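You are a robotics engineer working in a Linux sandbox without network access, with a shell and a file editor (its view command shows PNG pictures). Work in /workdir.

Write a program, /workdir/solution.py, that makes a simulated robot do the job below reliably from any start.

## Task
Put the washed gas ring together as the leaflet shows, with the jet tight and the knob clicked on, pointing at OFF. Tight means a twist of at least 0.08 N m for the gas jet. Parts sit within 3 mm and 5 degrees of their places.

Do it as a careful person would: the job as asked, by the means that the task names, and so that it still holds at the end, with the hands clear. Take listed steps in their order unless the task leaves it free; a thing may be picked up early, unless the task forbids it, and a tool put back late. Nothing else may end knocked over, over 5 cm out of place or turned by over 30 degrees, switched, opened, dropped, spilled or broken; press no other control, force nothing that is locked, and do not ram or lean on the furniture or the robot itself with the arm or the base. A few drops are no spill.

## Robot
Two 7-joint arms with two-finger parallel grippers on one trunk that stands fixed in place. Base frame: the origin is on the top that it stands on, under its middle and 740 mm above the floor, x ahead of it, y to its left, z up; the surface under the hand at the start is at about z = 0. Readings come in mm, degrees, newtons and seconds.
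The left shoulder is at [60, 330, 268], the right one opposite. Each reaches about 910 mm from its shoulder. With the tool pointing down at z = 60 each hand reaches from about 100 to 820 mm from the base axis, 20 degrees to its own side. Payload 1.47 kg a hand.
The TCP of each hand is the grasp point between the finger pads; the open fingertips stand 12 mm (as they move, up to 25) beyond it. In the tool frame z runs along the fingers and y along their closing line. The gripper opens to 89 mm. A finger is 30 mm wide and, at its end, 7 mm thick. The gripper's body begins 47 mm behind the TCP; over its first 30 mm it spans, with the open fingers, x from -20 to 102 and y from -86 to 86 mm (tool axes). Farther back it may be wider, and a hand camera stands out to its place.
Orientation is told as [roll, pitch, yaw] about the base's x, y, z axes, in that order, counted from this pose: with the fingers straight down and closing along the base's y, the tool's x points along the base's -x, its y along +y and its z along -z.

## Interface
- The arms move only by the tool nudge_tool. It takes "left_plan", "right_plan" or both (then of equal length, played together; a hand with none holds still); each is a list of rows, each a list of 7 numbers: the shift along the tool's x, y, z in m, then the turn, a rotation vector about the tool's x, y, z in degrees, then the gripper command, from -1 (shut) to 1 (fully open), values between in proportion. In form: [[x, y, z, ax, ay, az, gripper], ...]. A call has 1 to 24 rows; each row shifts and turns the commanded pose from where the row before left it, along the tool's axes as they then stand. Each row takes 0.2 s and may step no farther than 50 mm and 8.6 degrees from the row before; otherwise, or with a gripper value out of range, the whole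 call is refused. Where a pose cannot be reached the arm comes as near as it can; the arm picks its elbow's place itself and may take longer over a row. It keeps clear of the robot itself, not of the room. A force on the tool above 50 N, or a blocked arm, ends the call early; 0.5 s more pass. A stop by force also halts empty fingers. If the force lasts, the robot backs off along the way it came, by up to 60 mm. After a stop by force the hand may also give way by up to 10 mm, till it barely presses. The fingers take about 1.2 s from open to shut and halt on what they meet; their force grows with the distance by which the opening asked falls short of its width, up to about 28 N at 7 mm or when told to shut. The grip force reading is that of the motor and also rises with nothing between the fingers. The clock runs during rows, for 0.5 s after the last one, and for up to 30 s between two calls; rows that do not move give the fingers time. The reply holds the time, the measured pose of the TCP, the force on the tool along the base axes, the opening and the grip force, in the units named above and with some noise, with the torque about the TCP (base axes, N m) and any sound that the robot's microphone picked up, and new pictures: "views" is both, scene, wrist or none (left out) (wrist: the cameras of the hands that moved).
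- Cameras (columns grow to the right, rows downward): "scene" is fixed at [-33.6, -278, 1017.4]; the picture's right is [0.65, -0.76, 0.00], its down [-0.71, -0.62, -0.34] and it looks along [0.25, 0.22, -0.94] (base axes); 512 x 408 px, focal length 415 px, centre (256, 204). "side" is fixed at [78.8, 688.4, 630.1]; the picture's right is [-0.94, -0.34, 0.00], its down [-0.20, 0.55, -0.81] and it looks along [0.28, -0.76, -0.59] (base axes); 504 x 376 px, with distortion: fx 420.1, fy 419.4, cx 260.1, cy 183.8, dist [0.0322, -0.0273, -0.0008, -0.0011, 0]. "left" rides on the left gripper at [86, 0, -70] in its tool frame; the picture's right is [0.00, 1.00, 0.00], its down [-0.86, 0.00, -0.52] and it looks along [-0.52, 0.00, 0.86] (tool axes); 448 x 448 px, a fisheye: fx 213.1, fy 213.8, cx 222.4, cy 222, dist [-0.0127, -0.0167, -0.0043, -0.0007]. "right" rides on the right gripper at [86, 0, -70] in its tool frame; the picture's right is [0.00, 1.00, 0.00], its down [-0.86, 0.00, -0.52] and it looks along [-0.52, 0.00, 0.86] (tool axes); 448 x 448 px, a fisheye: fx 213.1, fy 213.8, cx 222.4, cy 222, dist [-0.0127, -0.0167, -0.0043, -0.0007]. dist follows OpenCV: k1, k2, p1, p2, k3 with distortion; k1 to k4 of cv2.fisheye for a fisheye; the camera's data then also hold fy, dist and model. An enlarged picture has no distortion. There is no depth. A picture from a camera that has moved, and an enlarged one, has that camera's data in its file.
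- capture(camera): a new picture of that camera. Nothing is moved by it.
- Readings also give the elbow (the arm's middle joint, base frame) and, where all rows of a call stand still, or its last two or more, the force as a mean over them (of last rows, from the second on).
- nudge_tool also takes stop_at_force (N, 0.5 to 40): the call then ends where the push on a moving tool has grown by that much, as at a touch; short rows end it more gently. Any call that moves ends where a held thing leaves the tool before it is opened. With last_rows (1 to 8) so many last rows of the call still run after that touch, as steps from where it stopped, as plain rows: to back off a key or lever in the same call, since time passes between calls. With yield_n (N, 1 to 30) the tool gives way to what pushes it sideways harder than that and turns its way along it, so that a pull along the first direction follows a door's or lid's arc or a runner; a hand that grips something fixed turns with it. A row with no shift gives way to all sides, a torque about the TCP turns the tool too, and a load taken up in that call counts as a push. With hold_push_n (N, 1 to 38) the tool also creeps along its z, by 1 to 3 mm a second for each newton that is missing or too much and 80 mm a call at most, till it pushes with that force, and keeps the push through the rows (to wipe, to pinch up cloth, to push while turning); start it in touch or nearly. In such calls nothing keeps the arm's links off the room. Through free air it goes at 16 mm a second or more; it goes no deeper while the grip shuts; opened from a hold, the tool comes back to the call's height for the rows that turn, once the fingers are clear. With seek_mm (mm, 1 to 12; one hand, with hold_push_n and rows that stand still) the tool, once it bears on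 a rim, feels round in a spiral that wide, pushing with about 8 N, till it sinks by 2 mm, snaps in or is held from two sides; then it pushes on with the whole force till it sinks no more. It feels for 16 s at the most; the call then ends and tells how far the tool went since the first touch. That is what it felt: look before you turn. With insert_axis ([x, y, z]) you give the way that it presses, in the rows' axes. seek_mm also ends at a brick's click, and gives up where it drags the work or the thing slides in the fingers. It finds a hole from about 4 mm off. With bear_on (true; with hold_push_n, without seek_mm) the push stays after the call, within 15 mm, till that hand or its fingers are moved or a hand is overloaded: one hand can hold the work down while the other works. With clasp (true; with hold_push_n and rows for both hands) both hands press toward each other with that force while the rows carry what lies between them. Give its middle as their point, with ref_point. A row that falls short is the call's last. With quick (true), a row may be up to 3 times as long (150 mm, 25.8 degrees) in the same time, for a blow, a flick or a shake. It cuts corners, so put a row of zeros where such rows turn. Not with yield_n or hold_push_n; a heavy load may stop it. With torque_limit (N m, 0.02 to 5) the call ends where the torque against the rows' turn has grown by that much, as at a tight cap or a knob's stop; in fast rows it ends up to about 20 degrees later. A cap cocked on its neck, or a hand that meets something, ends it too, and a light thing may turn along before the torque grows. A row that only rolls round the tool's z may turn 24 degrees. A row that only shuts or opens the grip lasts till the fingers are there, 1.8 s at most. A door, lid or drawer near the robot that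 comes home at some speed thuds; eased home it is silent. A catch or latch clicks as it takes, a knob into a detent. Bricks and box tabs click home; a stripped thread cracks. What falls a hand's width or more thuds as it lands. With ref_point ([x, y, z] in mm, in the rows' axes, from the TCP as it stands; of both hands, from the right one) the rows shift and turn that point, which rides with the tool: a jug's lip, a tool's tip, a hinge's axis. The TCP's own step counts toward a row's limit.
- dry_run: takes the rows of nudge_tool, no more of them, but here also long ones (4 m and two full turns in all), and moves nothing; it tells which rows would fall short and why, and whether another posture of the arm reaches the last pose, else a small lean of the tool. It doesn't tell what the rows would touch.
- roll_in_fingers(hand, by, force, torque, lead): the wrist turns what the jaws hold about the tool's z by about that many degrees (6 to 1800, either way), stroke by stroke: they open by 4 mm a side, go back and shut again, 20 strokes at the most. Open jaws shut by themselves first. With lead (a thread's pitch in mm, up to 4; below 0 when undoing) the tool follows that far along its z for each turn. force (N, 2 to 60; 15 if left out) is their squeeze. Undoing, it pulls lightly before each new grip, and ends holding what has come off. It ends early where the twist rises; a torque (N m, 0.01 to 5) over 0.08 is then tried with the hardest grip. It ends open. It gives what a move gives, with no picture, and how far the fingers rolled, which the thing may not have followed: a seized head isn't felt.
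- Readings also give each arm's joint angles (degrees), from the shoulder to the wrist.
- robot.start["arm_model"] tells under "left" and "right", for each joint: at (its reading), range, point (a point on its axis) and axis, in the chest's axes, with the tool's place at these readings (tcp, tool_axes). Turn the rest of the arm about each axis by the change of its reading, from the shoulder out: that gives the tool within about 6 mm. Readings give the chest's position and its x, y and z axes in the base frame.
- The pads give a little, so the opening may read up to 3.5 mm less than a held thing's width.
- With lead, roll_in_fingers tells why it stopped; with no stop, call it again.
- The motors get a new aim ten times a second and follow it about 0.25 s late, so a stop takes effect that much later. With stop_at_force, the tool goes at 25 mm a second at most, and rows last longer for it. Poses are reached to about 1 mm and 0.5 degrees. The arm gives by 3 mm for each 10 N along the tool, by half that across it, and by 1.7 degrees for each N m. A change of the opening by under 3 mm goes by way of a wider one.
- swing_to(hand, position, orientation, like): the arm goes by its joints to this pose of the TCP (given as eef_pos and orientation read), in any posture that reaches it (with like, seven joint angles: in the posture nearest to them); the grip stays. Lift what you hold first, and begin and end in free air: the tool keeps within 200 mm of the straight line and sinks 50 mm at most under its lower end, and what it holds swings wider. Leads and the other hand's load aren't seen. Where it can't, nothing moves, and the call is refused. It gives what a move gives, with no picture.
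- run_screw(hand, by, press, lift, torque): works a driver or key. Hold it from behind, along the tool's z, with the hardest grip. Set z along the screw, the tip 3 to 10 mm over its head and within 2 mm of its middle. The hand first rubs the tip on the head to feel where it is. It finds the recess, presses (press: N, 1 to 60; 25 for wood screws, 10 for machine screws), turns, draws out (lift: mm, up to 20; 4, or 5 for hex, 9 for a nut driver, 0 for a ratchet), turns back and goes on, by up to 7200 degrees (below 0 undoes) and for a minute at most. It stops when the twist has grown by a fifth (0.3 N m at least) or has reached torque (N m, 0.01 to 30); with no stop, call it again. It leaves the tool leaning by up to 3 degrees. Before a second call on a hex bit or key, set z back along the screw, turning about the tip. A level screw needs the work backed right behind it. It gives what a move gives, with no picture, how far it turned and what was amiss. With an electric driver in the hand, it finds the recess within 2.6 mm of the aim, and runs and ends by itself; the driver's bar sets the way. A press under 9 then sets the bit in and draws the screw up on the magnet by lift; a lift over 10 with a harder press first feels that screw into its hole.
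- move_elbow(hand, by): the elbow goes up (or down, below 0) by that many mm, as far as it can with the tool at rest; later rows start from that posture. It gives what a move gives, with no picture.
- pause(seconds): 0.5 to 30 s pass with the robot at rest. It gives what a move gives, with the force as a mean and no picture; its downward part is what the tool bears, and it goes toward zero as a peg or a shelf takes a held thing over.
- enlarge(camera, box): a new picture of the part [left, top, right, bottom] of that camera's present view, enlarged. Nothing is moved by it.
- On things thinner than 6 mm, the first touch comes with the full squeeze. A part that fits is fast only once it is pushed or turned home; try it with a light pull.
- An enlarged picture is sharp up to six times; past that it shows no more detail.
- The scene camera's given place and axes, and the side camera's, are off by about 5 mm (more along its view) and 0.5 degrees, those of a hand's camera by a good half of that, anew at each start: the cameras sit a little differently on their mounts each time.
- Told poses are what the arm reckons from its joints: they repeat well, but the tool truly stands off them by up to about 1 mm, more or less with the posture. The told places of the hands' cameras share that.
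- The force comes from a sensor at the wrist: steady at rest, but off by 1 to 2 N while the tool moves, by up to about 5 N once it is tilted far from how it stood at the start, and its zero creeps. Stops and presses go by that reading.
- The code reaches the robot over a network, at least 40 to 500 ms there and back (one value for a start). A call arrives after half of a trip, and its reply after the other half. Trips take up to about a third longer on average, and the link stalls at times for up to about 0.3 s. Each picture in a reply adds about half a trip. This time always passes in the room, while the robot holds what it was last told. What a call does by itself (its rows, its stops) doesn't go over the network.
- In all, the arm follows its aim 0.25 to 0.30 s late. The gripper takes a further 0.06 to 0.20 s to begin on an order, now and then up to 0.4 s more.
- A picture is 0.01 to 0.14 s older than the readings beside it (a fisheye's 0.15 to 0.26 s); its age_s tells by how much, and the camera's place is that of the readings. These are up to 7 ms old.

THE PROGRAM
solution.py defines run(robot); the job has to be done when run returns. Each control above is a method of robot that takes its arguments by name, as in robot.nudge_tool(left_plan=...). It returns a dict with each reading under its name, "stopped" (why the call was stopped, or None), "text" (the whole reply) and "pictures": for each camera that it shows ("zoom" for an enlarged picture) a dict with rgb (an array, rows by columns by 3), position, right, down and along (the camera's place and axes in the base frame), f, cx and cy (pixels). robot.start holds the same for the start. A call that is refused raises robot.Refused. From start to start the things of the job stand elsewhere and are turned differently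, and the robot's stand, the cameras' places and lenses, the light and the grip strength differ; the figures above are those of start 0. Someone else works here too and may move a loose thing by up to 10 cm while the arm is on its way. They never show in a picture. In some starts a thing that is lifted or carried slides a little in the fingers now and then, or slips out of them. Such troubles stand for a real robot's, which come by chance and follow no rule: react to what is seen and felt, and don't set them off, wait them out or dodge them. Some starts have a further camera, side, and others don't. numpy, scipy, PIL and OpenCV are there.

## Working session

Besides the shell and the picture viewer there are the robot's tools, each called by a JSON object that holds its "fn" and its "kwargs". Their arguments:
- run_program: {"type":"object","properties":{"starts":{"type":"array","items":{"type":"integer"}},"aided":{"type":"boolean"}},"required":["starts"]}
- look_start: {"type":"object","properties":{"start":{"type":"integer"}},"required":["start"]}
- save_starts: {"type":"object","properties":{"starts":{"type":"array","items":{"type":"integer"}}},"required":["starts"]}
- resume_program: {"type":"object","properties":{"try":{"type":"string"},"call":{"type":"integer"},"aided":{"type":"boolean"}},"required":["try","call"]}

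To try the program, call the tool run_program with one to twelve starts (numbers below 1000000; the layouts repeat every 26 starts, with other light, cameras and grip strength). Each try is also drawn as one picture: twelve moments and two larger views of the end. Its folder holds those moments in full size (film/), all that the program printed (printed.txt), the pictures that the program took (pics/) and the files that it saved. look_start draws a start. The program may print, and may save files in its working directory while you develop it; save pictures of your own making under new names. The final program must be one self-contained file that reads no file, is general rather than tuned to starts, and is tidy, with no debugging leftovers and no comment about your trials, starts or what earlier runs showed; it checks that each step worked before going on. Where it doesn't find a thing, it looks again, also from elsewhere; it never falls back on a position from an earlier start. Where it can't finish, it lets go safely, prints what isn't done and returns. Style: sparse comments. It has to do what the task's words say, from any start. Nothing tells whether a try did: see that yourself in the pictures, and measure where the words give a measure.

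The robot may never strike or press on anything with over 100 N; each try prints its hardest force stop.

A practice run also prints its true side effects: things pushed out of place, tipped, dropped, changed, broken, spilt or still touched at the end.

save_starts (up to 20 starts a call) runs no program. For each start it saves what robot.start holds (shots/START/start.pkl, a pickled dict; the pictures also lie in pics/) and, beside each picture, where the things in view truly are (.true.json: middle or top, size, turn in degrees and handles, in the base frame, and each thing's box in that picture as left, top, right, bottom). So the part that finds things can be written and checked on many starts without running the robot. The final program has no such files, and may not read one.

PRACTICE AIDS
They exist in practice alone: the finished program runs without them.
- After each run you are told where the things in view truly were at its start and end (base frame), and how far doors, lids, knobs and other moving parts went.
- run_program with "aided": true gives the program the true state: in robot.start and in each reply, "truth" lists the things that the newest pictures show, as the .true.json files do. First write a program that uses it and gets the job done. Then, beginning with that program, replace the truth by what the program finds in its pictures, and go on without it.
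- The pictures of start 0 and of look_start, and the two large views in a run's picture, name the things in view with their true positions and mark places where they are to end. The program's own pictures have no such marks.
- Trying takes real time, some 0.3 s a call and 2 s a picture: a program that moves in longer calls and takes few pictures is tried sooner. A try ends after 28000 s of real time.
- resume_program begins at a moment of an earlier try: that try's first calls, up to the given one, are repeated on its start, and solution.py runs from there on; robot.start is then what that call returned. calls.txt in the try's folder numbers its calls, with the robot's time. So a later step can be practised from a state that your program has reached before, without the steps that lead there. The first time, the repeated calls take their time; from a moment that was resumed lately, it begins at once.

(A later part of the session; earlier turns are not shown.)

```bash
cd /workdir; cat src/e_job.py
```

```text
# ---------------------------------------------------------------- grips

# The fingers close along y on `width`, and open by `gap` on each side. A grip with a y takes a round part by its wall.
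Grip = namedtuple("Grip", "x y z width gap roll turns")
ROUND = range(0, 360, 15)
GRIPS = {  # for fitting a part; z is the height of the fingertips
    DISH: Grip(0, 63.1, 7, 6, 7, -16, ROUND),
    JET: Grip(0, 0, 3, 17.6, 8, 0, ROUND),
    TUBE: Grip(0, 0, 8, 28, 8, 0, ROUND),
    HEAD: Grip(0, 0, 14.5, 40, 3.5, 0, ROUND),
    RING: Grip(0, 43.9, 7, 16, 6, 0, ROUND),
    COVER: Grip(0, 42.7, 4.5, 22.6, 5, 0, ROUND),
    CROWN: Grip(0, 0, 10.5, 50, 6, 0, ROUND),
    CAP: Grip(0, 0, 6.5, 54, 6, 0, ROUND),
    SUPPORT: Grip(8, 0, 50, 10, 8, 0, (0, 180)),
    KNOB: Grip(0, 0, 13.5, 11.6, 8, 0, (0, 180)),
}
PINCHES = {  # for moving a part, however it lies; z is the height of the middle of the touch
    DISH: [Grip(0, 64.9, 13, 6, 7, -16, ROUND)],
    JET: [Grip(0, 0, z, 17.6, 6, 0, ROUND) for z in (7.5, 11)],
    TUBE: [Grip(0, 0, z, 28, 6, 0, ROUND) for z in (13, 22)],
    HEAD: [Grip(0, 0, z, 40, 3.5, 0, ROUND) for z in (19.5, 3)],
    RING: [Grip(0, 44.5, 6, 15, 6, 0, ROUND)],
    COVER: [Grip(0, 43.5, 8.5, 21.5, 6, 0, ROUND)],
    CROWN: [Grip(0, 0, 8, 50, 5, 0, ROUND)],
    CAP: [Grip(0, 0, 10.4, 54, 5, 0, ROUND)],
    KNOB: [Grip(0, 0, 5.3, 36, 5, 0, ROUND), Grip(0, 0, 19.5, 11.6, 6, 0, (0, 180))],
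    SUPPORT: [Grip(23, 0, 66, 62, 5, 0, (90, 270)), Grip(0, 0, 35, 70, 5, 90, (0, 180)),
              *[Grip(0, 0, z, 16, 5, 0, (90, 270)) for z in (14, 36)],
              *[Grip(x, 0, z, 10, 6, 0, (0, 180)) for x, z in ((8, 60), (0, 25), (35, 65))]],
}
LEANS = [(0, 0), (15, 0), (15, 8), (25, 0), (35, 0), (45, 0), (52, 1.5), (58, 3.5)]
# From a tilt up to this, a part that is let go falls upright.
RIGHTS_ITSELF = {DISH: 60, JET: 25, TUBE: 20, HEAD: 75, RING: 75, COVER: 75, CROWN: 55, CAP: 75, KNOB: 45, SUPPORT: 3}


def grip_frames(grip):
    for yaw, flip in product(grip.turns, (0, 180) if grip.y else (0,)):
        yield shift(grip.x) @ turn(z=yaw) @ shift(0, grip.y, grip.z) @ turn(x=grip.roll) @ turn(z=flip)


def fingers(grip, lean=0.0, back=0.0):
    """The tool's pose in a frame whose floor the lowest corner of the fingertips touches."""
    corner = 15.5 * np.sin(np.radians(abs(lean)))
    tips = shift(np.sign(lean) * (back - corner), 0, corner) @ turn(y=lean)
    return tips @ shift(z=tip_depth(grip.width)) @ DOWN


def opening(grip):
    return grip.width + 2 * grip.gap


def drawn_back(tool, by):
    """The tool raised as steeply as it can be with its pads staying in their planes."""
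    way = np.array([0, 0, 1]) - tool[2, 1] * tool[:3, 1]
    return shift(*by * way / np.linalg.norm(way)) @ tool


def insertable(grasp):
    """Whether a support that is held like this can be stood in a socket."""
    return lowest(hand_shape(20, True), grasp) > 21 and tilt(grasp @ DOWN) < 50


def laid_down(part, grip, grasp):
    """The pose on the table, as near to upright as the hand allows, of a part that is held like this."""
    axis = np.r_[grasp[:2, 1], 0] / (np.linalg.norm(grasp[:2, 1]) + 1e-9)
    if part is SUPPORT:
        poses = [turn(x=90), turn(x=-90)]
    else:
        angles = [*range(0, RIGHTS_ITSELF[part] + 1, 5), *([90] if part in (JET, TUBE, CROWN, KNOB) else []), 180]
        poses = [turn(*axis * angle * side) for angle in angles for side in (1, -1)]
    for pose in poses:
        pose = shift(z=-lowest(part, pose)) @ pose
        if tilt(pose @ grasp @ DOWN) < 72:
            gap = max(2 - lowest(hand_shape(opening(grip), True), pose @ grasp), 0)
            if gap < 4 + tilt(pose) / 10:
                return shift(z=gap) @ pose
    return None


def pinches(part, pose, outward):
    """(cost, grip, grasp) for the ways to take a part as it lies; those that let it be stood upright are cheapest."""
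    up = np.r_[0.05 * outward[:2] / np.linalg.norm(outward[:2]), 1] @ pose[:3, :3]
    for grip in PINCHES[part]:
        for frame in grip_frames(grip):
            frame = turn(z=bearing(up)) @ frame if grip.turns is ROUND else frame
            x, slope, z = (pose @ frame)[2, :3]
            frame = frame @ turn(y=np.degrees(np.arctan2(x, z)))
            for depth, (lean, back), side in product((2.5, 4, 5.5, 7, 9), LEANS, (1, -1)) if abs(slope) < 0.8 else ():
                grasp = frame @ shift(z=-depth) @ fingers(grip, side * lean, back)
                if lowest(hand_shape(opening(grip), True), pose @ grasp) < 0.8 or (lean, side) == (0, -1):
                    continue
                cost = (tilt(pose @ grasp @ DOWN) / 26) ** 2 + (6 / depth) ** 2 + 4 * abs(slope)
                if part is SUPPORT and insertable(grasp):
                    yield cost + (tilt(grasp @ DOWN) / 26) ** 2, grip, grasp
                elif (end := laid_down(part, grip, grasp)) is not None:
                    share = tilt(end) / RIGHTS_ITSELF[part]
                    cost += (tilt(end @ grasp @ DOWN) / 30) ** 2 + lowest(part, end) / 3
                    yield cost + (5 * share if share < 1.01 else 20 + tilt(end) / 8), grip, grasp


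# ---------------------------------------------------------------- the job

# A part goes `depth` deep into its seat, is pressed on towards `beyond` past it, and is let go `short` of it.
Step = namedtuple("Step", "part seat depth short beyond", defaults=(0, 5))
LEAFLET = [
    Step(DISH, shift(z=58), 6),
    Step(JET, shift(z=64), 10, short=4),
    Step(TUBE, shift(z=64), 19),
    Step(HEAD, shift(z=74), 20),
    Step(RING, shift(z=87), 6),
    Step(COVER, shift(z=94.5), 5),
    Step(CROWN, shift(z=92), 6, short=3.8, beyond=-3.8),  # any lower, the opening fingers would lift the cover
    Step(CAP, shift(z=102), 6),
    *[Step(SUPPORT, socket @ SAG, 19) for socket in SOCKETS],
    Step(KNOB, SPINDLE @ shift(z=2), 12),
]
FLAT = (2, 2, 1, 0.01, 0.01, 2)
COLUMN = np.concatenate([Shape("column").circle(30, z).points / (30, 30, 1) for z in range(10, 340, 15)])
ARM_BASE = COLUMN * np.where(COLUMN[:, 2:] < 45, (84, 84, 1), (65, 65, 1))


def square(centre, half, z=0.0):
    return grid([-half, -half, z], [half, half, z], 2 * half) + (*centre[:2], 0)


def alike(a, b, within):
    return np.abs(untwist(inverse(a) @ b)).max() < within


class Thing:
    """A part and where it is; it moves with its parent, which is another thing or an arm."""

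    def __init__(self, part, local=None, parent=None):
        self.part, self.local, self.parent = part, local, parent
        self.lost, self.fallen, self.grip = parent is None, False, None

    @property
    def pose(self):
        if self.parent is None:
            return self.local
        return None if self.parent.pose is None else self.parent.pose @ self.local

    def put(self, pose, parent=None):
        self.local, self.parent = pose if parent is None else inverse(parent.pose) @ pose, parent
        self.lost = False

    def drop(self):
        """From now on it may lie anywhere and any way up."""
        self.put(self.pose)
        self.lost = self.fallen = True

    @property
    def points(self):
        return carry(self.pose, self.part.hull)

    @property
    def middle(self):
        return carry(self.pose, self.part.middle)


class Job:
    def __init__(self, robot):
        readings = dict(robot.start)
        self.robot = robot
        self.arms = [Arm(robot, side, readings) for side in ("right", "left")]
        self.body, self.holder = Thing(BODY), Thing(HOLDER)
        self.things = [self.body, self.holder, *[Thing(SUPPORT, slot @ SAG, self.holder) for slot in SLOTS]]
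        self.things += [Thing(step.part) for step in LEAFLET if step.part is not SUPPORT]
        self.done, self.bare, self.tried = [], [], []
        self.scene_fix = np.eye(4)

    # -------- the room

    def others(self, thing):
        return [other for other in self.things if other is not thing and other.pose is not None]

    def known(self, thing):
        """(shape, pose) pairs of all that stands on the table but this thing."""
        return [(other.part, other.pose) for other in self.others(thing)] + [(STAND, self.body.pose)]

    def terrain(self, thing):
        return np.concatenate([carry(pose, shape.hull) for shape, pose in self.known(thing)])

    def obstacles(self, thing):
        bases = [ARM_BASE + (*arm.shoulder[:2], 0) for arm in self.arms]
        return np.concatenate([self.terrain(thing), *bases, COLUMN * (30, 30, 1)])

    def is_free(self, thing, pose):
        """Whether the thing could stand there: ahead of the robot's post, off the gas ring and in no other thing."""
        x, y = (inverse(self.body.pose) @ pose)[:2, 3]
        return pose[0, 3] > -20 and not (-142 < x < 98 and abs(y) < 102) and self.could_rest(thing, pose)

    def could_rest(self, thing, pose, gap=4):
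        """Whether the thing would lie on something, or within the gap of it, and in nothing."""
        def sunk(z):
            points = carry(shift(z=z) @ pose, thing.part.hull)
            inside = [other.part.solid(carry(inverse(other.pose), points)) for other in others]
            return np.any([points[:, 2] < 0, *inside], 0).mean()

        others = [other for other in self.others(thing) if other.parent is not thing]
        return sunk(2.5) < 0.08 and any(sunk(-z) > 0 for z in range(0, gap + 1, 2))

    def berths(self, thing, parent):
        """The empty seats in the holder or the body that the thing could stand in, if it is a support."""
        seats = SOCKETS if parent is self.body else [slot @ turn(z=yaw) for slot, yaw in product(SLOTS, (0, 180))]
        taken = [other.local for other in self.others(thing) if other.parent is parent and other.part is SUPPORT]
        return [seat @ SAG for seat in seats if thing.part is SUPPORT and all(apart(seat, pose) > 20 for pose in taken)]

    def height(self):
        """The TCP's height at which the hand and its load pass over everything."""
        top, hang = 85, 35
        for thing in self.others(None):
            if thing.parent is self.arm:
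                hang = max(hang, self.arm.pose[2, 3] - thing.points[:, 2].min())
            else:
                top = max(top, thing.points[:, 2].max())
        return top + hang + 15

    def bring(self, thing, goal):
        """Carries the held thing low, so that it doesn't fall far if it slips."""
        arm = self.arm
        way = arm.low_route(goal, carry(thing.local, thing.part.hull), self.terrain(thing))
        arm.travel(goal, self.height(), way if arm.can_follow(way) else None)

    def choose(self, options, points):
        """The answer of the cheapest (cost, tool, opening, answer) that is clear of the points and in reach."""
        arm, roomy, refused = self.arm, [], []
        options = [(cost + arm.effort(tool), tool, *rest) for cost, tool, *rest in options]
        for cost, tool, width, answer in sorted(options, key=lambda option: option[0]):
            if np.isfinite(cost) and len(roomy) < 150:
                hand = hand_shape(width, True)
                room = clearance(hand, [drawn_back(tool, by) for by in (0, 12, 30, 60)], points)
                if room > 0.2 and lowest(hand, tool) > 0.5:
                    roomy.append((cost + 8 / room + 3 * sum(alike(tool, old, 20) for old in self.tried), tool, answer))
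        for _, tool, answer in sorted(roomy, key=lambda option: option[0]):
            if len(refused) < 25 and not any(alike(tool, bad, 6) for bad in refused):
                if arm.can_follow([*arm.route(drawn_back(tool, 55), self.height()), tool]):
                    return answer
                refused.append(tool)
        return None

    # -------- looking

    def view(self, thing, margin):
        points = thing.points
        view = self.arm.look(np.concatenate([points + offset for offset in square((0, 0), margin)]))
        view.hiding += [(other.part, other.pose) for other in self.others(thing) if apart(other.pose, thing.pose) < 220]
        return view

    def scene_views(self):
        for arm in self.arms:
            arm.park()
        whole = View(self.robot.capture(camera="scene")["pictures"]["scene"])
        if self.body.pose is None:
            return [(whole, (400, 0), 500)]
        whole.pose, views = self.scene_fix @ whole.pose, []
        for centre in grid([-250, -265], [40, 265], 300) + self.body.pose[:2, 3]:
            views.append((View(enlarged(self.robot, "scene", whole, square(centre, 190)), whole.pose), centre, 230))
        return views

    def hand_views(self, centre, count=1, half=150, z=0.0):
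        """Views of what lies round the centre from a hand's camera, each from another side."""
        views = []
        for arm in self.arms:
            aims = [(back / 60, shift(*centre[:2], 250) @ turn(z=yaw) @ shift(-back) @ DOWN)
                    for yaw in range(0, 360, 30) for back in (30, 80, 130, 180)]
            aims = [(cost + arm.effort(aim), aim) for cost, aim in aims
                    if np.hypot(*aim[:2, 3]) > 170 and arm.polar(aim)[0] > 200 and 40 < aim[0, 3] < 560]
            for cost, aim in sorted(aims, key=lambda item: item[0]):
                if np.isfinite(cost) and all(apart(aim @ arm.lens, view.pose) > 140 for view in views):
                    if arm is not self.arm or arm.parked:
                        self.use(arm)
                    with suppress(OutOfReach):
                        if arm.can_follow(arm.route(aim, 250)):
                            arm.asked = FULL_OPENING
                            arm.travel(aim, 250)
                            views.append(arm.look(square(centre, half, z)))
                if len(views) == count:
                    return views
            if len(views) > 1:
                break
        return views

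    def places(self, near):
        """Places to look from that cover the bench, the nearest first."""
        middle = (400, -100) if self.body.pose is None else self.body.pose[:2, 3]
        return sorted(grid([-300, -330], [60, 330], 220) + middle, key=lambda place: np.linalg.norm(place - near[:2]))

    def recognise(self, thing, views):
        """Takes the best sighting on the table as the thing's place."""
        part, sure = thing.part, 0.43 if thing in (self.body, self.holder) else 0.5
        if thing is self.holder:
            part = make_holder([other.local for other in self.things if other.parent is thing])
        fits = [found for view, centre, radius in views for found in spot(view, part, centre, radius)]
        for pose, score, *_ in sorted(fits, key=lambda found: -found.score):
            if score > sure and (thing is self.body or self.is_free(thing, pose)):
                thing.put(pose)
                return True
        return False

    def search(self, things):
        """Looks for upright things where they were, from the scene camera, and then from place to place."""
        were = [thing.pose[:2, 3] for thing in things if thing.pose is not None]
        for place in [*were, None, *self.places(self.arms[0].shoulder)]:
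< truncated lines 309-407 >
... thing.put(shift(*ray * -rise) @ found.pose, thing.parent)

    def holds(self, thing):
        return thing.parent is self.arm and self.arm.width > max(thing.grip.width - 5, 2)

    def inspect_load(self, thing):
        """Measures how the thing sits in the fingers, where it may have slid or swung; False if it can't."""
        if not self.holds(thing):
            raise Trouble(f"the {thing.part.name} has slipped out of the fingers")
        view, pads = self.view(thing, 10), self.arm.pose @ shift(z=tip_depth(thing.grip.width) - 4)
        best, found = -np.inf, None
        for swing, drop in product((0, -7, 7, -15, 15, -25, 25), (0, 2, 4, 6, 8, 11, 14)):
            if swing and found.score > 0.62:
                break
            start = pads @ turn(y=swing) @ inverse(pads) @ shift(z=-drop) @ thing.pose
            other = fit([view], thing.part, start, (2, 2, 1, 2, 2, 2), 4)
            rating = other.score - 0.02 * (drop > 0) - 0.007 * tilt(inverse(thing.pose) @ other.pose)
            if rating > best:
                best, found = rating, other
        if found.score > 0.36:
            thing.put(found.pose, self.arm)
        return found.score > 0.36

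    def fits_seat(self, part, pose, step):
        off = inverse(self.body.pose @ step.seat) @ pose
        low = off[2, 3] < (1.6 if part in (JET, KNOB) else 2.8)
        straight = tilt(off) < 4 and (not part.spin or abs(bearing(off[:2, 0])) < 4.5)
        return low and straight and np.hypot(*off[:2, 3]) < 2.8

    def is_seated(self, thing, step):
        part, seat = thing.part, self.body.pose @ step.seat
        thing.put(seat if part.spin else seat @ turn(z=bearing(thing.pose[:2, 0])), self.body)
        view = self.view(thing, 10)
        found = fit([view], part, thing.pose, (1, 1, 2, 2, 2, 3), 4)
        marked = part is not KNOB or alike(turned_to_mark(view, found.pose), found.pose, 15)
        return found.score > 0.4 and marked and self.fits_seat(part, found.pose, step)

    # -------- handling

    def take(self, thing, ways):
        """Picks the thing up in one of the (cost, grip, grasp) ways; False if this arm can't."""
        arm = self.arm
        for _ in range(3):
            was = thing.pose
            own = thing.points if thing.fallen else np.zeros((0, 3))
            way = self.choose([(cost, was @ grasp, opening(grip), (grip, grasp)) for cost, grip, grasp in ways],
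                              np.r_[self.obstacles(thing), own])
            if way is None:
                return False
            thing.grip, grasp = way
            arm.asked = opening(thing.grip)
            arm.travel(drawn_back(was @ grasp, 55), self.height())
            self.sight(thing, 20)
            if alike(was, thing.pose, 6) and arm.can_follow([thing.pose @ grasp]):
                break
        else:
            return False
        self.tried.append(thing.pose @ grasp)
        clear = min(thing.points[:, 2].max() - lowest(hand_shape(arm.asked), thing.pose @ grasp) + 5, 40)
        arm.follow([drawn_back(thing.pose @ grasp, by) for by in (55, clear)])
        self.sight(thing)
        goal = thing.pose @ grasp
        arm.follow([drawn_back(goal, clear)])
        if arm.feel(goal, 8, 2.5) or not alike(arm.pose, goal, 2.5) and arm.feel(goal, 8, 45):
            raise Trouble(f"the fingers met something over the {thing.part.name}")
        arm.grip(0)
        if not max(thing.grip.width - 5, 2) < arm.width < thing.grip.width + 2.5:
            raise Trouble(f"the fingers missed the {thing.part.name}")
        if thing.parent is None and not thing.fallen:
            self.bare.append(thing.pose)
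        lift = 30 if thing.parent else 10
        thing.put(thing.pose, arm)
        arm.follow([shift(z=lift) @ arm.aim], 10)
        if not self.inspect_load(thing):
            raise Trouble(f"the {thing.part.name} sits badly in the fingers")
        return True

    def release(self, thing, parent):
        arm = self.arm
        arm.grip(thing.grip.width + min(2 * thing.grip.gap, 7))
        thing.put(thing.pose, parent)
        thing.fallen = False
        away = arm.aim @ shift(z=-70) if 30 < tilt(thing.pose) < 80 else shift(z=40) @ arm.aim
        arm.play(arm.rows([away], 15))

    def insert(self, thing, parent, seats, depth, short=0, beyond=5):
        """Lowers the held thing into one of the parent's (cost, seat) pairs."""
        arm = self.arm

        def goal(seat, above):
            return shift(z=above) @ parent.pose @ seat @ inverse(thing.local)

        def stuck():
            return thing.pose[2, 3] > (parent.pose @ seat)[2, 3] + short + 1.5

        options = [(cost, goal(seat, short + 3), thing.grip.width + 6, seat) for cost, seat in seats]
        seat = self.choose(options, self.obstacles(thing))
        if seat is None:
            raise OutOfReach(f"the arm cannot bring the {thing.part.name} to its place")
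        self.bring(thing, goal(seat, depth + 12))
        for _ in range(3):
            self.sight(parent, 5 if parent is self.body else 20)
            if not self.inspect_load(thing):
                break
            arm.follow([goal(seat, depth + 12)])
            if not arm.feel(goal(seat, depth + 3), 8):
                arm.feel(goal(seat, -beyond), 8, 1.0)
            if stuck() and self.inspect_load(thing) and stuck():
                arm.push(12, seek_mm=3)
                if beyond < 0:
                    arm.rise(max(goal(seat, short)[2, 3] - arm.aim[2, 3], 0))
            if not self.holds(thing):
                break
            if not stuck() or self.inspect_load(thing) and not stuck():
                return
            arm.follow([shift(z=goal(seat, depth + 12)[2, 3] - arm.aim[2, 3]) @ arm.aim], 10)
        raise Trouble(f"the {thing.part.name} does not go into its place")

    def tighten(self, thing):
        """Screws down the jet that stands on the stud; a grip that is high or askew is first taken anew."""
        arm, grip = self.arm, GRIPS[JET]
        thing.put(self.body.pose @ shift(z=66), self.body)
        for _ in range(4):
            place = arm.polar(thing.pose @ shift(z=grip.z) @ fingers(grip))
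            goal = arm.unpolar([*place[:3], arm.polar(arm.pose)[3], 0, 0])
            if not alike(arm.pose, goal, 3.5) or arm.width < 5:
                arm.grip(opening(grip))
                arm.travel(goal, self.height())
            stopped = arm.note(self.robot.roll_in_fingers(hand=arm.side, by=1800, force=15, torque=0.15, lead=1.0))
            if stopped and "torque" in stopped:
                return
        raise Trouble("the gas jet does not tighten")

    def click_on(self):
        if not self.arm.heard:
            self.arm.push(25)

    def finish(self, thing, step):
        """Makes a thing fast that is in its seat, lets go of it and checks it."""
        if thing.part is JET:
            self.tighten(thing)
        if thing.part is KNOB:
            self.click_on()
        self.release(thing, self.body)
        if not self.is_seated(thing, step):
            raise Trouble(f"the {thing.part.name} does not sit right")

    def free_spots(self, thing, margin):
        """(cost, pose) pairs of bare spots on the table where the main hand can take the thing from above."""
        tree, spots = cKDTree(self.obstacles(thing)[:, :2]), []
        known = [shift(*pose[:2, 3]) for pose in self.bare]
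        for k, pose in enumerate(known + [self.body.pose @ shift(*p) for p in grid([-270, -280], [40, 280], 20)]):
            room = tree.query(pose[:2, 3])[0] - thing.part.size
            if room > 15 and 270 < self.arms[0].polar(pose)[0] < 600 and np.hypot(*pose[:2, 3]) > 220:
                cost = apart(pose, thing.pose) / 300 + margin / min(room, 70) + (k >= len(known))
                spots.append((cost, shift(*pose[:2, 3])))
        picked = []
        for cost, pose in sorted(spots, key=lambda spot: spot[0]):
            if len(picked) < 8 and all(apart(pose, other) > 50 for _, other in picked):
                picked.append((cost, pose))
        return picked

    def hindrance(self, pose, points):
        """What it would cost the main hand to take a lying thing, leaning towards its top."""
        tool = shift(*pose[:2, 3], 15) @ turn(z=bearing(-pose[:2, 2])) @ turn(y=-55) @ shift(z=20) @ DOWN
        return min(self.arms[0].strain(tool), 10) + 10 * (clearance(hand_shape(60, True), [tool], points) < 5)

    def set_down(self, thing):
        """Puts the held thing, upright if the grip allows, where the main hand can take it from above."""
        arm, holder, part, grasp = self.arm, self.holder, thing.part, inverse(thing.local)
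        if part is SUPPORT and insertable(grasp) and (not holder.lost or self.recognise(holder, self.scene_views())):
            seats = [(-seat[1, 0] / 2 - self.arms[0].polar(holder.pose @ seat)[0] / 25, seat)
                     for seat in self.berths(thing, holder)]
            with suppress(OutOfReach):
                self.insert(thing, holder, seats, 20)
                return self.release(thing, holder)
        rest, points, options = laid_down(part, thing.grip, grasp), self.obstacles(thing), []
        if rest is None:
            rest = shift(z=-min(lowest(part, thing.pose), lowest(hand_shape(arm.width), arm.pose) - 2)) @ thing.pose
        rest = shift(*-carry(rest, part.middle)[:2]) @ rest
        lying = RIGHTS_ITSELF[part] + 1 < tilt(rest) < 120
        for (cost, place), yaw in product(self.free_spots(thing, 60 + 3 * tilt(rest)), range(0, 360, 20)):
            pose = place @ turn(z=yaw) @ rest
            cost += abs(wrap(arm.polar(pose @ grasp)[3] - arm.wound)) / 200
            cost += self.hindrance(pose, points) if lying else 0
            options.append((cost, pose @ grasp, thing.grip.width + 7, pose))
        pose = self.choose(options, points)
        if pose is not None:
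            self.bring(thing, shift(z=10) @ pose @ grasp)
        self.lower(thing, self.inspect_load(thing))

    def lower(self, thing, seen=False):
        """Lets the held thing down onto what lies under it."""
        arm = self.arm
        hand = hand_shape(thing.grip.width + 7, True)
        above = min(lowest(thing.part, thing.pose) + 4, lowest(hand, arm.pose) - 1)
        arm.feel(shift(z=-above) @ arm.aim, 5, 1.0 if above < 20 else 2.0)
        self.release(thing, None)
        if seen and tilt(thing.pose) < 6 and thing.pose[2, 3] < 3:
            thing.put(level(thing.pose, 0))
        else:
            thing.drop()

    def bring_out(self, thing):
        """Moves a thing that the main hand can't take for fitting, with another grip or with the other hand."""
        for arm in self.arms:
            self.use(arm)
            if self.take(thing, list(pinches(thing.part, thing.pose, thing.middle - arm.shoulder))):
                return self.set_down(thing)
        raise Trouble(f"cannot reach the {thing.part.name}")

    def back_off(self, thing, again):
        """Clears the hand after a trouble, unless it holds the thing."""
        arm = self.arm
        if not self.holds(thing):
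            if again or thing.parent in (arm, self.body):
                thing.drop()
            (thing.parent or thing).lost = True
            if thing.grip and arm.width < opening(thing.grip) - 1:
                arm.grip(max(arm.width + 6, opening(thing.grip)))
        arm.play(arm.rows([drawn_back(arm.aim, 30)], 15))
        arm.raise_elbow()

    def fitting_ways(self, thing, step):
        """(cost, grip, grasp) for the ways to take the thing for its seat."""
        grip, seat, ways = GRIPS[step.part], self.body.pose @ step.seat, []
        for k, frame in enumerate(grip_frames(grip)):
            grasp = frame @ fingers(grip)
            cost = self.arms[0].strain(seat @ grasp) + 3.5 * k * (step.part is SUPPORT) if step.part.spin else 0
            if tilt(thing.pose) < 40:
                ways.append((cost + tilt(thing.pose @ grasp @ DOWN) / 10, grip, grasp))
        return ways

    def attempt(self, thing, step):
        """Fits the thing, or brings it one move nearer to that; tells whether it is fitted."""
        if self.holds(thing):
            self.set_down(thing)
        elif thing.parent is self.arm:
            thing.drop()
        self.search([other for other in self.things if other.lost and not other.fallen])
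        if thing.lost:
            self.trace(thing)
        self.use(self.arms[0])
        if thing.part is JET and np.linalg.norm(thing.pose[:3, 3] - carry(self.body.pose, (0, 0, 66))) < 4:
            self.finish(thing, step)
        elif thing.part is not KNOB and self.fits_seat(thing.part, thing.pose, step):
            thing.put(thing.pose, self.body)
        elif self.take(thing, self.fitting_ways(thing, step)):
            self.arm.heard.clear()
            seats = [(0, step.seat @ turn(z=yaw)) for yaw in ((0,) if thing.part.spin else ROUND)]
            self.insert(thing, self.body, seats, *step[2:])
            self.finish(thing, step)
        else:
            self.bring_out(thing)
        return thing.parent is self.body

    def fit_part(self, step):
        spare = [thing for thing in self.things if thing.part is step.part and thing not in self.done]
        thing, troubles = max(spare, key=lambda thing: self.arms[0].polar(thing.pose)[0]), []
        self.tried.clear()
        if thing.parent is self.holder and len(spare) == len(SLOTS):
            self.holder.lost = True
        for _ in range(15):
            try:
                if self.attempt(thing, step):
                    return self.done.append(thing)
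            except Trouble as trouble:
                self.back_off(thing, str(trouble) in troubles)
                troubles.append(str(trouble))
        raise Hopeless(troubles[-1] if troubles else f"cannot stand the {step.part.name} upright")

    def take_stock(self):
        """Finds the body, makes the arm that is nearer to it the main one, and finds the loose things."""
        self.body.lost = True
        self.search([self.body])
        self.arms.sort(key=lambda arm: np.linalg.norm(arm.shoulder[:2] - self.body.pose[:2, 3]))
        self.use(self.arms[0])
        self.search([thing for thing in self.things if thing.lost])

    def work(self):
        try:
            self.take_stock()
        except Trouble:
            self.take_stock()
        for step in LEAFLET:
            self.fit_part(step)

    def leave(self):
        for thing in self.things:
            if self.holds(thing):
                try:
                    self.set_down(thing)
                except Trouble:
                    self.lower(thing)
        for arm in self.arms:
            with suppress(Trouble):
                arm.park()


def run(robot):
    job = Job(robot)
    try:
        job.work()
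    except Exception as trouble:
        print(f"Stopped: {trouble}. Not fitted:", ", ".join(step.part.name for step in LEAFLET[len(job.done):]))
    else:
        print("The gas ring is together.")
    job.leave()
```

```bash
cd /workdir; cat src/d_arm.py; cat src/a_geometry.py
```

```text
# ---------------------------------------------------------------- the arms

FULL_OPENING = 89.0
PARKING = {"left": (410, 40), "right": (390, -95)}


def tip_depth(opening):
    """How far the fingertips stand beyond the TCP."""
    return np.sqrt(55 ** 2 - ((opening - 18) / 2) ** 2) - 30


@lru_cache(256)
def hand_shape(opening, with_camera=False):
    hand, half, tip = Shape("hand"), opening / 2, tip_depth(opening)
    for side in (np.eye(4), turn(z=180)):
        hand.box((-15.5, half, tip - 40), (15.5, half + 6.5, tip), side, 15)
        hand.box((-9, half, tip - 40), (9, half + 13, tip - 8), side, 15)
        hand.box((-15, half, -50), (15, half + 22, tip - 38), side, 15)
        hand.box((-14, half, -80), (14, 54 + 0.38 * opening, tip - 52), side, 15)
    hand.box((-28, -52, -85), (28, 52, -47), step=20).box((-38, -52, -260), (38, 52, -85), step=20)
    if with_camera:
        hand.box((-57, -18, -260), (0, 18, -84), step=20).box((0, -20, -260), (112, 20, -66), step=20)
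        hand.box((-70, -70, -300), (70, 70, -200), step=35)
    return hand


def clearance(hand, tools, points):
    """The least distance, up to 20, between the points and the hand at any of these poses; below 0 inside it."""
    least = 20.0
    for tool in tools:
        local = carry(inverse(tool), points)
        local = local[np.all((local > hand.hull.min(0) - least) & (local < hand.hull.max(0) + least), 1)]
        for into, low, high in hand.boxes:
            beyond = np.abs(carry(into, local) - (low + high) / 2) - (high - low) / 2
            beyond = beyond[np.all(beyond < least, 1)]
            distance = np.linalg.norm(np.maximum(beyond, 0), axis=1) + np.minimum(beyond.max(1), 0)
            least = distance.min(initial=least)
        if least < 0:
            break
    return least


def enlarged(robot, camera, whole, points):
    """The enlarged picture of a camera that takes in the points; `whole` is that camera's full view."""
    pixels = whole.project(points)
    low, high = pixels.min(0), pixels.max(0)
    if whole.model == "fisheye":
        low, high = np.clip(low, 65, 380), np.clip(high, 65, 380)
    half = np.maximum((high - low) / 2, whole.size / 12)
    middle = np.clip((low + high) / 2, half, whole.size - half)
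    box = np.r_[np.maximum(middle - half, 0), np.minimum(middle + half, whole.size)]
    return robot.enlarge(camera=camera, box=[int(v) for v in box])["pictures"]["zoom"]


class Arm:
    def __init__(self, robot, side, readings):
        self.robot, self.side, self.readings = robot, side, readings
        model = robot.start["arm_model"][side]
        chest = np.array(robot.start["chest axes"]).T
        self.shoulder = np.array(robot.start["chest position"]) + chest @ model["point"][0]
        self.wrist_sense = np.sign(np.dot(model["axis"][6], model["tool_axes"][2]))
        self.camera = View(robot.start["pictures"][side])
        self.lens = inverse(self.pose) @ self.camera.pose
        self.posture = [float(angle) for angle in self.read("joint angles")]
        self.calibrated = self.parked = False
        self.asked, self.heard = FULL_OPENING, []
        self.aim, self.doubt = self.pose, np.eye(6) * 0.01

    def read(self, name):
        return np.array(self.readings[f"{self.side}_{name}"], float)

    @property
    def pose(self):
        pose = shift(*self.read("eef_pos"))
        pose[:3, :3] = Rotation.from_euler("xyz", self.read("orientation"), degrees=True).as_matrix()
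        return pose @ DOWN

    @property
    def width(self):
        return float(self.read("grip_width"))

    @property
    def wound(self):
        """How far the wrist is turned; it can't pass through 0 or 360."""
        return 180 - self.wrist_sense * self.read("joint angles")[6]

    def polar(self, pose):
        """Radius, heading and height about the arm's base, then wrist turn (0 to 360), pitch and roll."""
        out = pose[:3, 3] - self.shoulder
        roll, pitch, yaw = Rotation.from_matrix((pose @ DOWN)[:3, :3]).as_euler("xyz", degrees=True)
        return np.array([np.hypot(*out[:2]), bearing(out), pose[2, 3], (yaw - bearing(out)) % 360, pitch, roll])

    def unpolar(self, values):
        radius, heading, z, wrist, pitch, roll = values
        place = shift(*self.shoulder[:2], z) @ turn(z=heading) @ shift(radius)
        return place @ turn(z=wrist) @ turn(y=pitch) @ turn(x=roll) @ DOWN

    def strain(self, pose):
        """A rough cost of holding this pose; infinite where the arm surely can't."""
        span = np.linalg.norm(carry(pose, [0, 0, -247]) - self.shoulder)
        wound = abs(self.polar(pose)[3] - 180)
        if not 160 < span < 715 or wound > 172:
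            return np.inf
        sideways = (turn(z=-self.polar(pose)[1]) @ pose)[1, 2]
        return max(0, 250 - span) / 20 + max(0, span - 640) / 20 + max(0, wound - 140) / 10 + 6 * sideways ** 2

    def effort(self, pose):
        return self.strain(pose) + abs(self.polar(pose)[3] - self.wound) / 200

    def ends(self, goal):
        here, there = self.polar(self.aim), self.polar(goal)
        here[3] = self.wound + wrap(here[3] - self.wound)
        return here, there

    def low_route(self, goal, load, obstacles):
        """Poses on which the hand and its load (points about the TCP) just clear what lies under them."""
        here, there = self.ends(goal)
        n = int(max(apart(self.aim, goal) / 25, np.abs(there - here)[3:].max() / 15, 1))
        way = np.linspace(here, there, n + 1)
        ground = np.zeros((500, 500), np.float32)
        np.maximum.at(ground, tuple((obstacles[:, :2] // 5).astype(int).T), obstacles[:, 2])
        ground = cv2.dilate(np.roll(ground, 250, (0, 1)), cv2.getStructuringElement(cv2.MORPH_ELLIPSE, (7, 7)))
        moving = np.r_[load, hand_shape(self.width, True).hull]
        for values in way:
            points = carry(self.unpolar(values), moving)
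            values[2] += 8 + (ground[tuple((points[:, :2] // 5).astype(int).T + 250)] - points[:, 2]).max()
        way[:, 2] = maximum_filter1d(way[:, 2], 3)
        way[-1, 2] = max(way[-1, 2], there[2])
        return [*map(self.unpolar, way), goal]

    def route(self, goal, height):
        """Poses that lead up, round the arm's base with the wrist within its range, and down to the goal."""
        here, there = self.ends(goal)
        if np.all(np.abs(there - here)[[0, 1, 3]] < (25, 4, 12)):
            return [goal]
        ends = [np.r_[end[:2], max(end[2], height, 280 * self.parked), end[3:]] for end in (here, there)]
        lifts = [np.r_[end[:2], min(end[2] + 50, top[2]), end[3:]] for end, top in zip((here, there), ends)]
        for end in ends:  # well within reach, and ahead of the robot's post and other arm
            end[0] = np.clip(end[0], 200, 620)
            end[1] = max(end[1], -78) if self.side == "left" else min(end[1], 78)
        n = int(np.ceil(np.max(np.abs(ends[1] - ends[0])[[1, 3]] / (25, 60)) + 1e-6))
        way = [lifts[0], *(ends[0] + (ends[1] - ends[0]) * k / n for k in range(n + 1)), lifts[1]]
        return [*map(self.unpolar, way), goal]

    def rows(self, poses, step=45.0, angle=8.0):
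        rows, here = [], self.aim
        command = float(np.clip(2 * self.asked / FULL_OPENING - 1, -1, 1))
        for goal in poses:
            change = untwist(inverse(here) @ goal)
            n = int(np.ceil(max(np.linalg.norm(change[:3]) / step, np.linalg.norm(change[3:]) / angle, 1e-6)))
            for k in range(n):
                along = carry(turn(*-change[3:] * k / n), change[:3] / n)
                rows.append([*map(float, along / 1000), *map(float, change[3:] / n), command])
            here = goal
        return rows

    def can_follow(self, poses):
        some = [poses[k] for k in np.unique(np.linspace(0, len(poses) - 1, 24).round().astype(int))]
        reply = self.robot.dry_run(**{f"{self.side}_plan": self.rows(some, 1e4, 1e4)})
        return "short" not in reply["text"]

    def note(self, reply, slack=None):
        """Takes in a reply. Rows go on from the commanded pose, which is not told, so a Kalman filter follows it."""
        self.readings.update(reply)
        self.heard += re.findall(r"heard: (.*)", reply["text"])
        miss = np.r_[self.pose[:3, 3] - self.aim[:3, 3], untwist(self.pose @ inverse(self.aim))[3:]]
        lever = np.eye(6)
        lever[:3, 3:] = np.radians(np.cross(self.pose[:3, 3], np.eye(3)))
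        doubt = lever @ self.doubt @ lever.T + np.diag([0.08] * 3 + [0.01] * 3) ** 2
        if slack is not None:
            doubt[:3, :3] += slack
        noise = np.diag([0.35] * 3 + [0.25] * 3) ** 2
        if miss @ np.linalg.solve(doubt + noise, miss) > 40:
            doubt += np.eye(6) * 1e4
        gain = doubt @ inverse(doubt + noise)
        step = gain @ miss
        self.aim = shift(*self.aim[:3, 3] + step[:3]) @ turn(*step[3:]) @ shift(*-self.aim[:3, 3]) @ self.aim
        self.doubt = inverse(lever) @ (doubt - gain @ doubt) @ inverse(lever).T
        return reply["stopped"]

    def play(self, rows, **options):
        """Runs the rows and tells why they were stopped, if they were."""
        for first in range(0, len(rows), 24):
            reply = self.robot.nudge_tool(**{f"{self.side}_plan": rows[first:first + 24]}, **options)
            way = -self.aim[:3, 3]
            for row in rows[first:first + 24]:
                self.aim = self.aim @ twist(np.multiply(row[:6], [1000] * 3 + [1] * 3))
            way += self.aim[:3, 3]
            slack = np.eye(3) * 100 if "hold_push_n" in options else np.outer(way, way) * bool(reply["stopped"])
            if self.note(reply, slack) or "out of reach" in reply["text"]:
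                return reply["stopped"]
        return None

    def still(self, count=1):
        return self.rows([self.aim]) * count

    def follow(self, poses, step=45.0):
        for way in (poses, poses[-1:]):
            stopped = self.play(self.rows(way, step) + self.still())
            miss = untwist(inverse(self.pose) @ poses[-1])
            distance, angle = np.linalg.norm(miss.reshape(2, 3), axis=1)
            if stopped:
                raise Trouble(f"the {self.side} arm was stopped ({stopped})")
            if distance < 2.5 and angle < 2:
                return
            if distance > 15:
                break
        raise OutOfReach(f"the {self.side} arm cannot reach its aim")

    def swing(self, goal):
        """Goes by the joints, and into the arm's usual posture."""
        roll_pitch_yaw = Rotation.from_matrix((goal @ DOWN)[:3, :3]).as_euler("xyz", degrees=True)
        try:
            reply = self.robot.swing_to(hand=self.side, position=goal[:3, 3].tolist(),
                                        orientation=roll_pitch_yaw.tolist(), like=self.posture)
        except self.robot.Refused:
            raise OutOfReach(f"the {self.side} arm cannot reach its aim") from None
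        self.aim, self.doubt = goal, np.eye(6) * 0.01
        if self.note(reply, np.eye(3)):
            raise Trouble(f"the {self.side} arm was stopped ({reply['stopped']})")

    def travel(self, goal, height, way=None):
        """Goes this way or over the height; failing that, with the elbow raised, and failing that, by the joints."""
        way, self.parked = way or self.route(goal, height), False
        with suppress(OutOfReach):
            return self.follow(way)
        self.raise_elbow()
        if self.can_follow(way := self.route(goal, height)):
            with suppress(OutOfReach):
                return self.follow(way)
        self.follow([shift(z=max(height + 60 - self.aim[2, 3], 0)) @ self.aim])
        self.swing(shift(z=max(height + 60 - goal[2, 3], 0)) @ goal)
        self.follow([goal])

    def feel(self, goal, force, step=4.0):
        """Goes to the goal slowly and tells whether it touched something on the way."""
        return self.play(self.rows([goal], step), stop_at_force=force)

    def push(self, force, **options):
        """Bears straight down with this force."""
        axis = [float(v) for v in -self.aim[2, :3]]
        return self.play(self.still(8), hold_push_n=force, insert_axis=axis, **options)

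    def rise(self, by, step=45.0):
        return self.play(self.rows([shift(z=by) @ self.aim], step))

    def grip(self, opening):
        self.asked = float(np.clip(opening, 0, FULL_OPENING))
        self.play(self.still())

    def raise_elbow(self):
        self.note(self.robot.move_elbow(hand=self.side, by=300))

    def look(self, points):
        """An enlarged view of the points from the hand's camera."""
        self.camera.pose = self.pose @ self.lens
        picture = enlarged(self.robot, self.side, self.camera, points)
        return View(picture, self.camera.pose, [(hand_shape(self.width), self.pose)])

    def park(self):
        """Takes the hand out of the scene camera's way and the other arm's."""
        if not self.parked:
            self.raise_elbow()
            self.travel(self.unpolar([*PARKING[self.side], 340, np.clip(self.wound, 40, 320), 0, 0]), 280)
            self.parked = True
"""Puts the gas ring together. Lengths are in mm and angles in degrees; poses are 4 x 4 matrices."""
import re
from collections import namedtuple
from contextlib import suppress
from functools import cached_property, lru_cache
from itertools import product

import cv2
import numpy as np
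from scipy.ndimage import gaussian_filter1d, map_coordinates, maximum_filter1d
from scipy.optimize import least_squares
from scipy.spatial import cKDTree
from scipy.spatial.transform import Rotation


class Trouble(Exception):
    """A step did not work and may be tried again."""


class OutOfReach(Trouble):
    """An arm fell short without touching anything."""


class Hopeless(Exception):
    """There is no use in trying again."""


# ---------------------------------------------------------------- geometry

DOWN = np.diag([-1.0, 1.0, -1.0, 1.0])


def shift(x=0.0, y=0.0, z=0.0):
    pose = np.eye(4)
    pose[:3, 3] = x, y, z
    return pose


def turn(x=0.0, y=0.0, z=0.0):
    pose = np.eye(4)
    pose[:3, :3] = Rotation.from_rotvec([x, y, z], degrees=True).as_matrix()
    return pose


def twist(six):
    return shift(*six[:3]) @ turn(*six[3:])


def untwist(pose):
    return np.r_[pose[:3, 3], Rotation.from_matrix(pose[:3, :3]).as_rotvec(degrees=True)]


def inverse(pose):
    return np.linalg.inv(pose)


def carry(pose, points):
    return np.asarray(points, float) @ pose[:3, :3].T + pose[:3, 3]


def bearing(vector):
    return np.degrees(np.arctan2(vector[1], vector[0]))


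def wrap(angle):
    return (angle + 180) % 360 - 180


def tilt(pose):
    return np.degrees(np.arccos(np.clip(pose[2, 2], -1, 1)))


def apart(a, b):
    """Level distance between two poses."""
    return np.linalg.norm(a[:2, 3] - b[:2, 3])


def level(pose, z=None):
    return shift(*pose[:2, 3], pose[2, 3] if z is None else z) @ turn(z=bearing(pose[:2, 0]))


def grid(low, high, step):
    axes = [np.linspace(a, b, int(np.ceil((b - a) / step)) + 1) for a, b in zip(low, high)]
    return np.stack(np.meshgrid(*axes, indexing="ij"), -1).reshape(-1, len(axes))


def lowest(shape, pose):
    return (shape.hull @ pose[2, :3]).min() + pose[2, 3]


class Shape:
    """A rigid thing: the edges that a camera can see and the solids that it fills."""

    def __init__(self, name, colour="black"):
        self.name, self.colour = name, colour
        self.points = self.tangents = self.hull = np.zeros((0, 3))
        self.boxes, self.lathes, self.walls = [], [], []

    def add(self, points, tangents, at, shown=True):
        self.hull = np.r_[self.hull, carry(at, points)]
        if shown:
            self.points = np.r_[self.points, carry(at, points)]
            self.tangents = np.r_[self.tangents, tangents @ at[:3, :3].T]
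        return self

    def line(self, corners, at=np.eye(4), step=2.0, closed=True):
        corners = np.array(corners, float)
        for a, b in zip(corners if closed else corners[:-1], np.roll(corners, -1, 0)):
            length = np.linalg.norm(b - a)
            n = max(1, int(length / step))
            self.add(a + np.outer((np.arange(n) + 1) / (n + 1), b - a), np.tile((b - a) / length, (n, 1)), at)
        return self

    def rectangle(self, x0, x1, y0, y1, z, **options):
        return self.line([(x0, y0, z), (x1, y0, z), (x1, y1, z), (x0, y1, z)], **options)

    def circle(self, r, z, at=np.eye(4), shown=True):
        a = np.linspace(0, 2 * np.pi, int(24 + 1.5 * r), endpoint=False)
        return self.add(np.c_[r * np.cos(a), r * np.sin(a), z + 0 * a], np.c_[-np.sin(a), np.cos(a), 0 * a], at, shown)

    def lathe(self, profile, at=np.eye(4), plain=()):
        """A solid of revolution; every corner of the (r, z) profile but the plain ones is an edge."""
        for i, (a, b) in enumerate(zip(profile, np.roll(profile, -1, 0))):
            for k, (r, z) in enumerate(np.linspace(a, b, int(np.hypot(*(b - a)) / 4) + 1, endpoint=False)):
                if r > 0:
                    self.circle(r, z, at, k == 0 and i not in plain)
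            if abs(b[1] - a[1]) > 4 and a[0] > 0:
                self.walls.append((at[:3, 3], np.array(a), b))
        corners = np.round(np.array(profile) * 10).astype(np.int32)
        mask = np.zeros(corners.max(0)[::-1] + 2, np.uint8)
        self.lathes.append((at[:3, 3], cv2.fillPoly(mask, [corners], 1) > 0))
        return self

    def box(self, low, high, at=np.eye(4), step=4.0):
        self.boxes.append((inverse(at), np.array(low, float), np.array(high, float)))
        points = grid(low, high, step)
        return self.add(points[np.any((points == low) | (points == high), 1)], None, at, shown=False)

    def join(self, other, at):
        self.boxes += [(into @ inverse(at), low, high) for into, low, high in other.boxes]
        return self.add(other.points, other.tangents, at)

    def edges(self, eye):
        """Points and tangents of the edges, with the outlines that round walls show to an eye at this place."""
        points, tangents = [self.points], [self.tangents]
        for origin, a, b in self.walls:
            (x, y, z), (dr, dz) = eye - origin, b - a
            cosine = (a[0] + (z - a[1]) * dr / dz) / (np.hypot(x, y) + 1e-6)
            for side in (1, -1) if abs(cosine) < 0.9 else ():
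                angle = np.arctan2(y, x) + side * np.arccos(cosine)
                plane = np.array([[np.cos(angle), np.sin(angle), 0], [0, 0, 1]])
                line = np.linspace(a, b, int(abs(dz) / 1.5) + 2)[1:-1] + (0.15, 0)
                points.append(origin + line @ plane)
                tangents.append(np.tile((b - a) @ plane / np.hypot(dr, dz), (len(line), 1)))
        return np.concatenate(points), np.concatenate(tangents)

    def solid(self, points):
        inside = np.zeros(points.shape[:-1], bool)
        for into, low, high in self.boxes:
            local = carry(into, points)
            inside |= np.all((local > low) & (local < high), -1)
        for origin, mask in self.lathes:
            local = (points - origin) * 10
            r, z = np.hypot(local[..., 0], local[..., 1]).round(), local[..., 2].round()
            inside |= mask[np.clip(z, -1, len(mask) - 1).astype(int), np.minimum(r, mask.shape[1] - 1).astype(int)]
        return inside
```

```bash
cd /workdir; sed -n 303,412p src/e_job.py
```

```text
        return False

    def search(self, things):
        """Looks for upright things where they were, from the scene camera, and then from place to place."""
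        were = [thing.pose[:2, 3] for thing in things if thing.pose is not None]
        for place in [*were, None, *self.places(self.arms[0].shoulder)]:
            if not things:
                return
            views = self.scene_views() if place is None else [(view, place, 200) for view in self.hand_views(place)]
            things = [thing for thing in things if not self.recognise(thing, views)]
        if things:
            raise Trouble("cannot find the " + " or the ".join(thing.part.name for thing in things))

    def survey(self, thing, centre, radius):
        """Views of a place from three sides, and the (evidence, pose) pairs for the thing lying there."""
        views = self.hand_views(centre, 3, min(radius + thing.part.size, 150), centre[2])
        for view in views:
            view.hiding += self.known(thing)
        return views, rummage(views, thing.part, centre, radius, self.terrain(thing)) if len(views) > 1 else []

    def make_out(self, thing, likely):
        """Takes a close look for a fallen thing near a pose, and notes its own pose if it is there."""
        views, found = self.survey(thing, carry(likely, thing.part.middle), 30)
        berths = [(parent, parent.pose @ seat) for parent in (self.holder, self.body)
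                  for seat in self.berths(thing, parent) if apart(parent.pose @ seat, likely) < 80]
        for pose in settle(views, thing.part, [pose for _, pose in found[:5] + berths] + [likely]) if found else ():
            for parent, berth in berths:
                if alike(pose, berth, 10):
                    thing.put(berth, parent)
                    thing.fallen = False
                    return True
            if self.could_rest(thing, pose):
                thing.fallen = tilt(pose) > 3 or pose[2, 3] > 2
                thing.put(pose if thing.fallen else level(pose, 0))
                return True
        return False

    def trace(self, thing):
        """Finds a fallen thing: where it was, round about, and then all over the bench."""
        last, tried = thing.pose, []

        def found_at(pose):
            middle = carry(pose, thing.part.middle)
            if any(np.linalg.norm(middle - old) < 25 for old in tried):
                return False
            tried.append(middle)
            return self.make_out(thing, pose)

        if self.could_rest(thing, last, 15) and found_at(last):
            return
        for place in [thing.middle[:2], *self.places(thing.middle)]:
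            likely = [pose for evidence, pose in self.survey(thing, np.r_[place, 0], 200)[1][:4] if evidence > 2.8]
            if any(map(found_at, [*likely[:2], last, *likely[2:]])):
                return
        raise Hopeless(f"cannot find the {thing.part.name}")

    def use(self, arm):
        """Gives the bench to this arm; the first time, its camera is calibrated on the body."""
        for other in self.arms:
            if other is not arm:
                other.park()
        self.arm = arm
        arm.raise_elbow()
        if not arm.calibrated and not self.body.lost:
            self.calibrate()

    def calibrate(self):
        arm, views = self.arm, []
        arm.asked = FULL_OPENING
        for k, wrist in enumerate((50, 115, 180, 245, 310)[::1 if arm.wound < 180 else -1]):
            place = arm.polar(self.body.pose @ shift(-20, 45 * (-1) ** k, max(170, self.height())))
            arm.travel(arm.unpolar([min(place[0], 620), *place[1:3], wrist, 0, 0]), place[2])
            views.append(arm.look(carry(self.body.pose, square((-20, 0), 100, 58))))
            views[-1].hiding += [(other.part, other.pose) for other in self.done]
        rough = [pose for _, pose in find(views[0], BODY, self.body.pose[:2, 3], 80, most=2)]
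        starts = [pose @ shift(z=z) @ turn(z=a) for pose, z, a in product(rough, range(-12, 13, 4), range(-2, 3))]
        fits = [fit(views[:1], BODY, pose, (4, 4, 3, 0.5, 0.5, 1), 8) for pose in starts]
        first = max(fits, key=lambda found: found.score, default=Fit(self.body.pose, 0, []))
        fits = [fit([view], BODY, level(first.pose), (5, 5, 2, 0.5, 0.5, 1), 14) for view in views]
        fits = [found for found in fits if found.score > max(0.45, 0.8 * first.score)]
        if len(fits) < 3:
            raise Trouble("cannot make out the gas ring's body")
        correction, pose = calibrate(fits, level(first.pose, 0))
        arm.lens, arm.calibrated = arm.lens @ correction, True
        self.scene_fix = shift(*(pose - self.body.pose)[:2, 3]) @ self.scene_fix
        self.body.put(pose)
        arm.raise_elbow()

    def sight(self, thing, doubt=5):
        """Refines the place of a thing that is under the hand; its height stays as it is known."""
        view, freedom = self.view(thing, doubt + 3), (0.7, 0.7, 0.7, 1, 1, 1) if thing.fallen else FLAT
        ray = thing.middle - view.pose[:3, 3]
        ray /= ray[2]
        fits = [fit([view], thing.part, shift(*ray * z) @ thing.pose, freedom, 5) for z in (0, -2, 2)]
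        if doubt > 5 and not thing.fallen:
            turns = bearing(thing.pose[:2, 0]) + (np.arange(-6, 7, 3) if len(thing.part.turns) > 1 else np.zeros(1))
            for _, pose in find(view, thing.part, thing.pose[:2, 3], doubt, thing.pose[2, 3], turns, 1):
                pose = turned_to_mark(view, pose) if thing.part is KNOB else pose
                fits.append(fit([view], thing.part, pose @ inverse(level(thing.pose)) @ thing.pose, FLAT, 3))
        found = max(fits, key=lambda found: found.score)
        if found.score < 0.4:
            (thing.parent or thing).lost = True
            raise Trouble(f"the {thing.part.name} is not where it was")
        rise = (carry(found.pose, thing.part.middle) - thing.middle)[2]
        thing.put(shift(*ray * -rise) @ found.pose, thing.parent)

    def holds(self, thing):
        return thing.parent is self.arm and self.arm.width > max(thing.grip.width - 5, 2)

    def inspect_load(self, thing):
```

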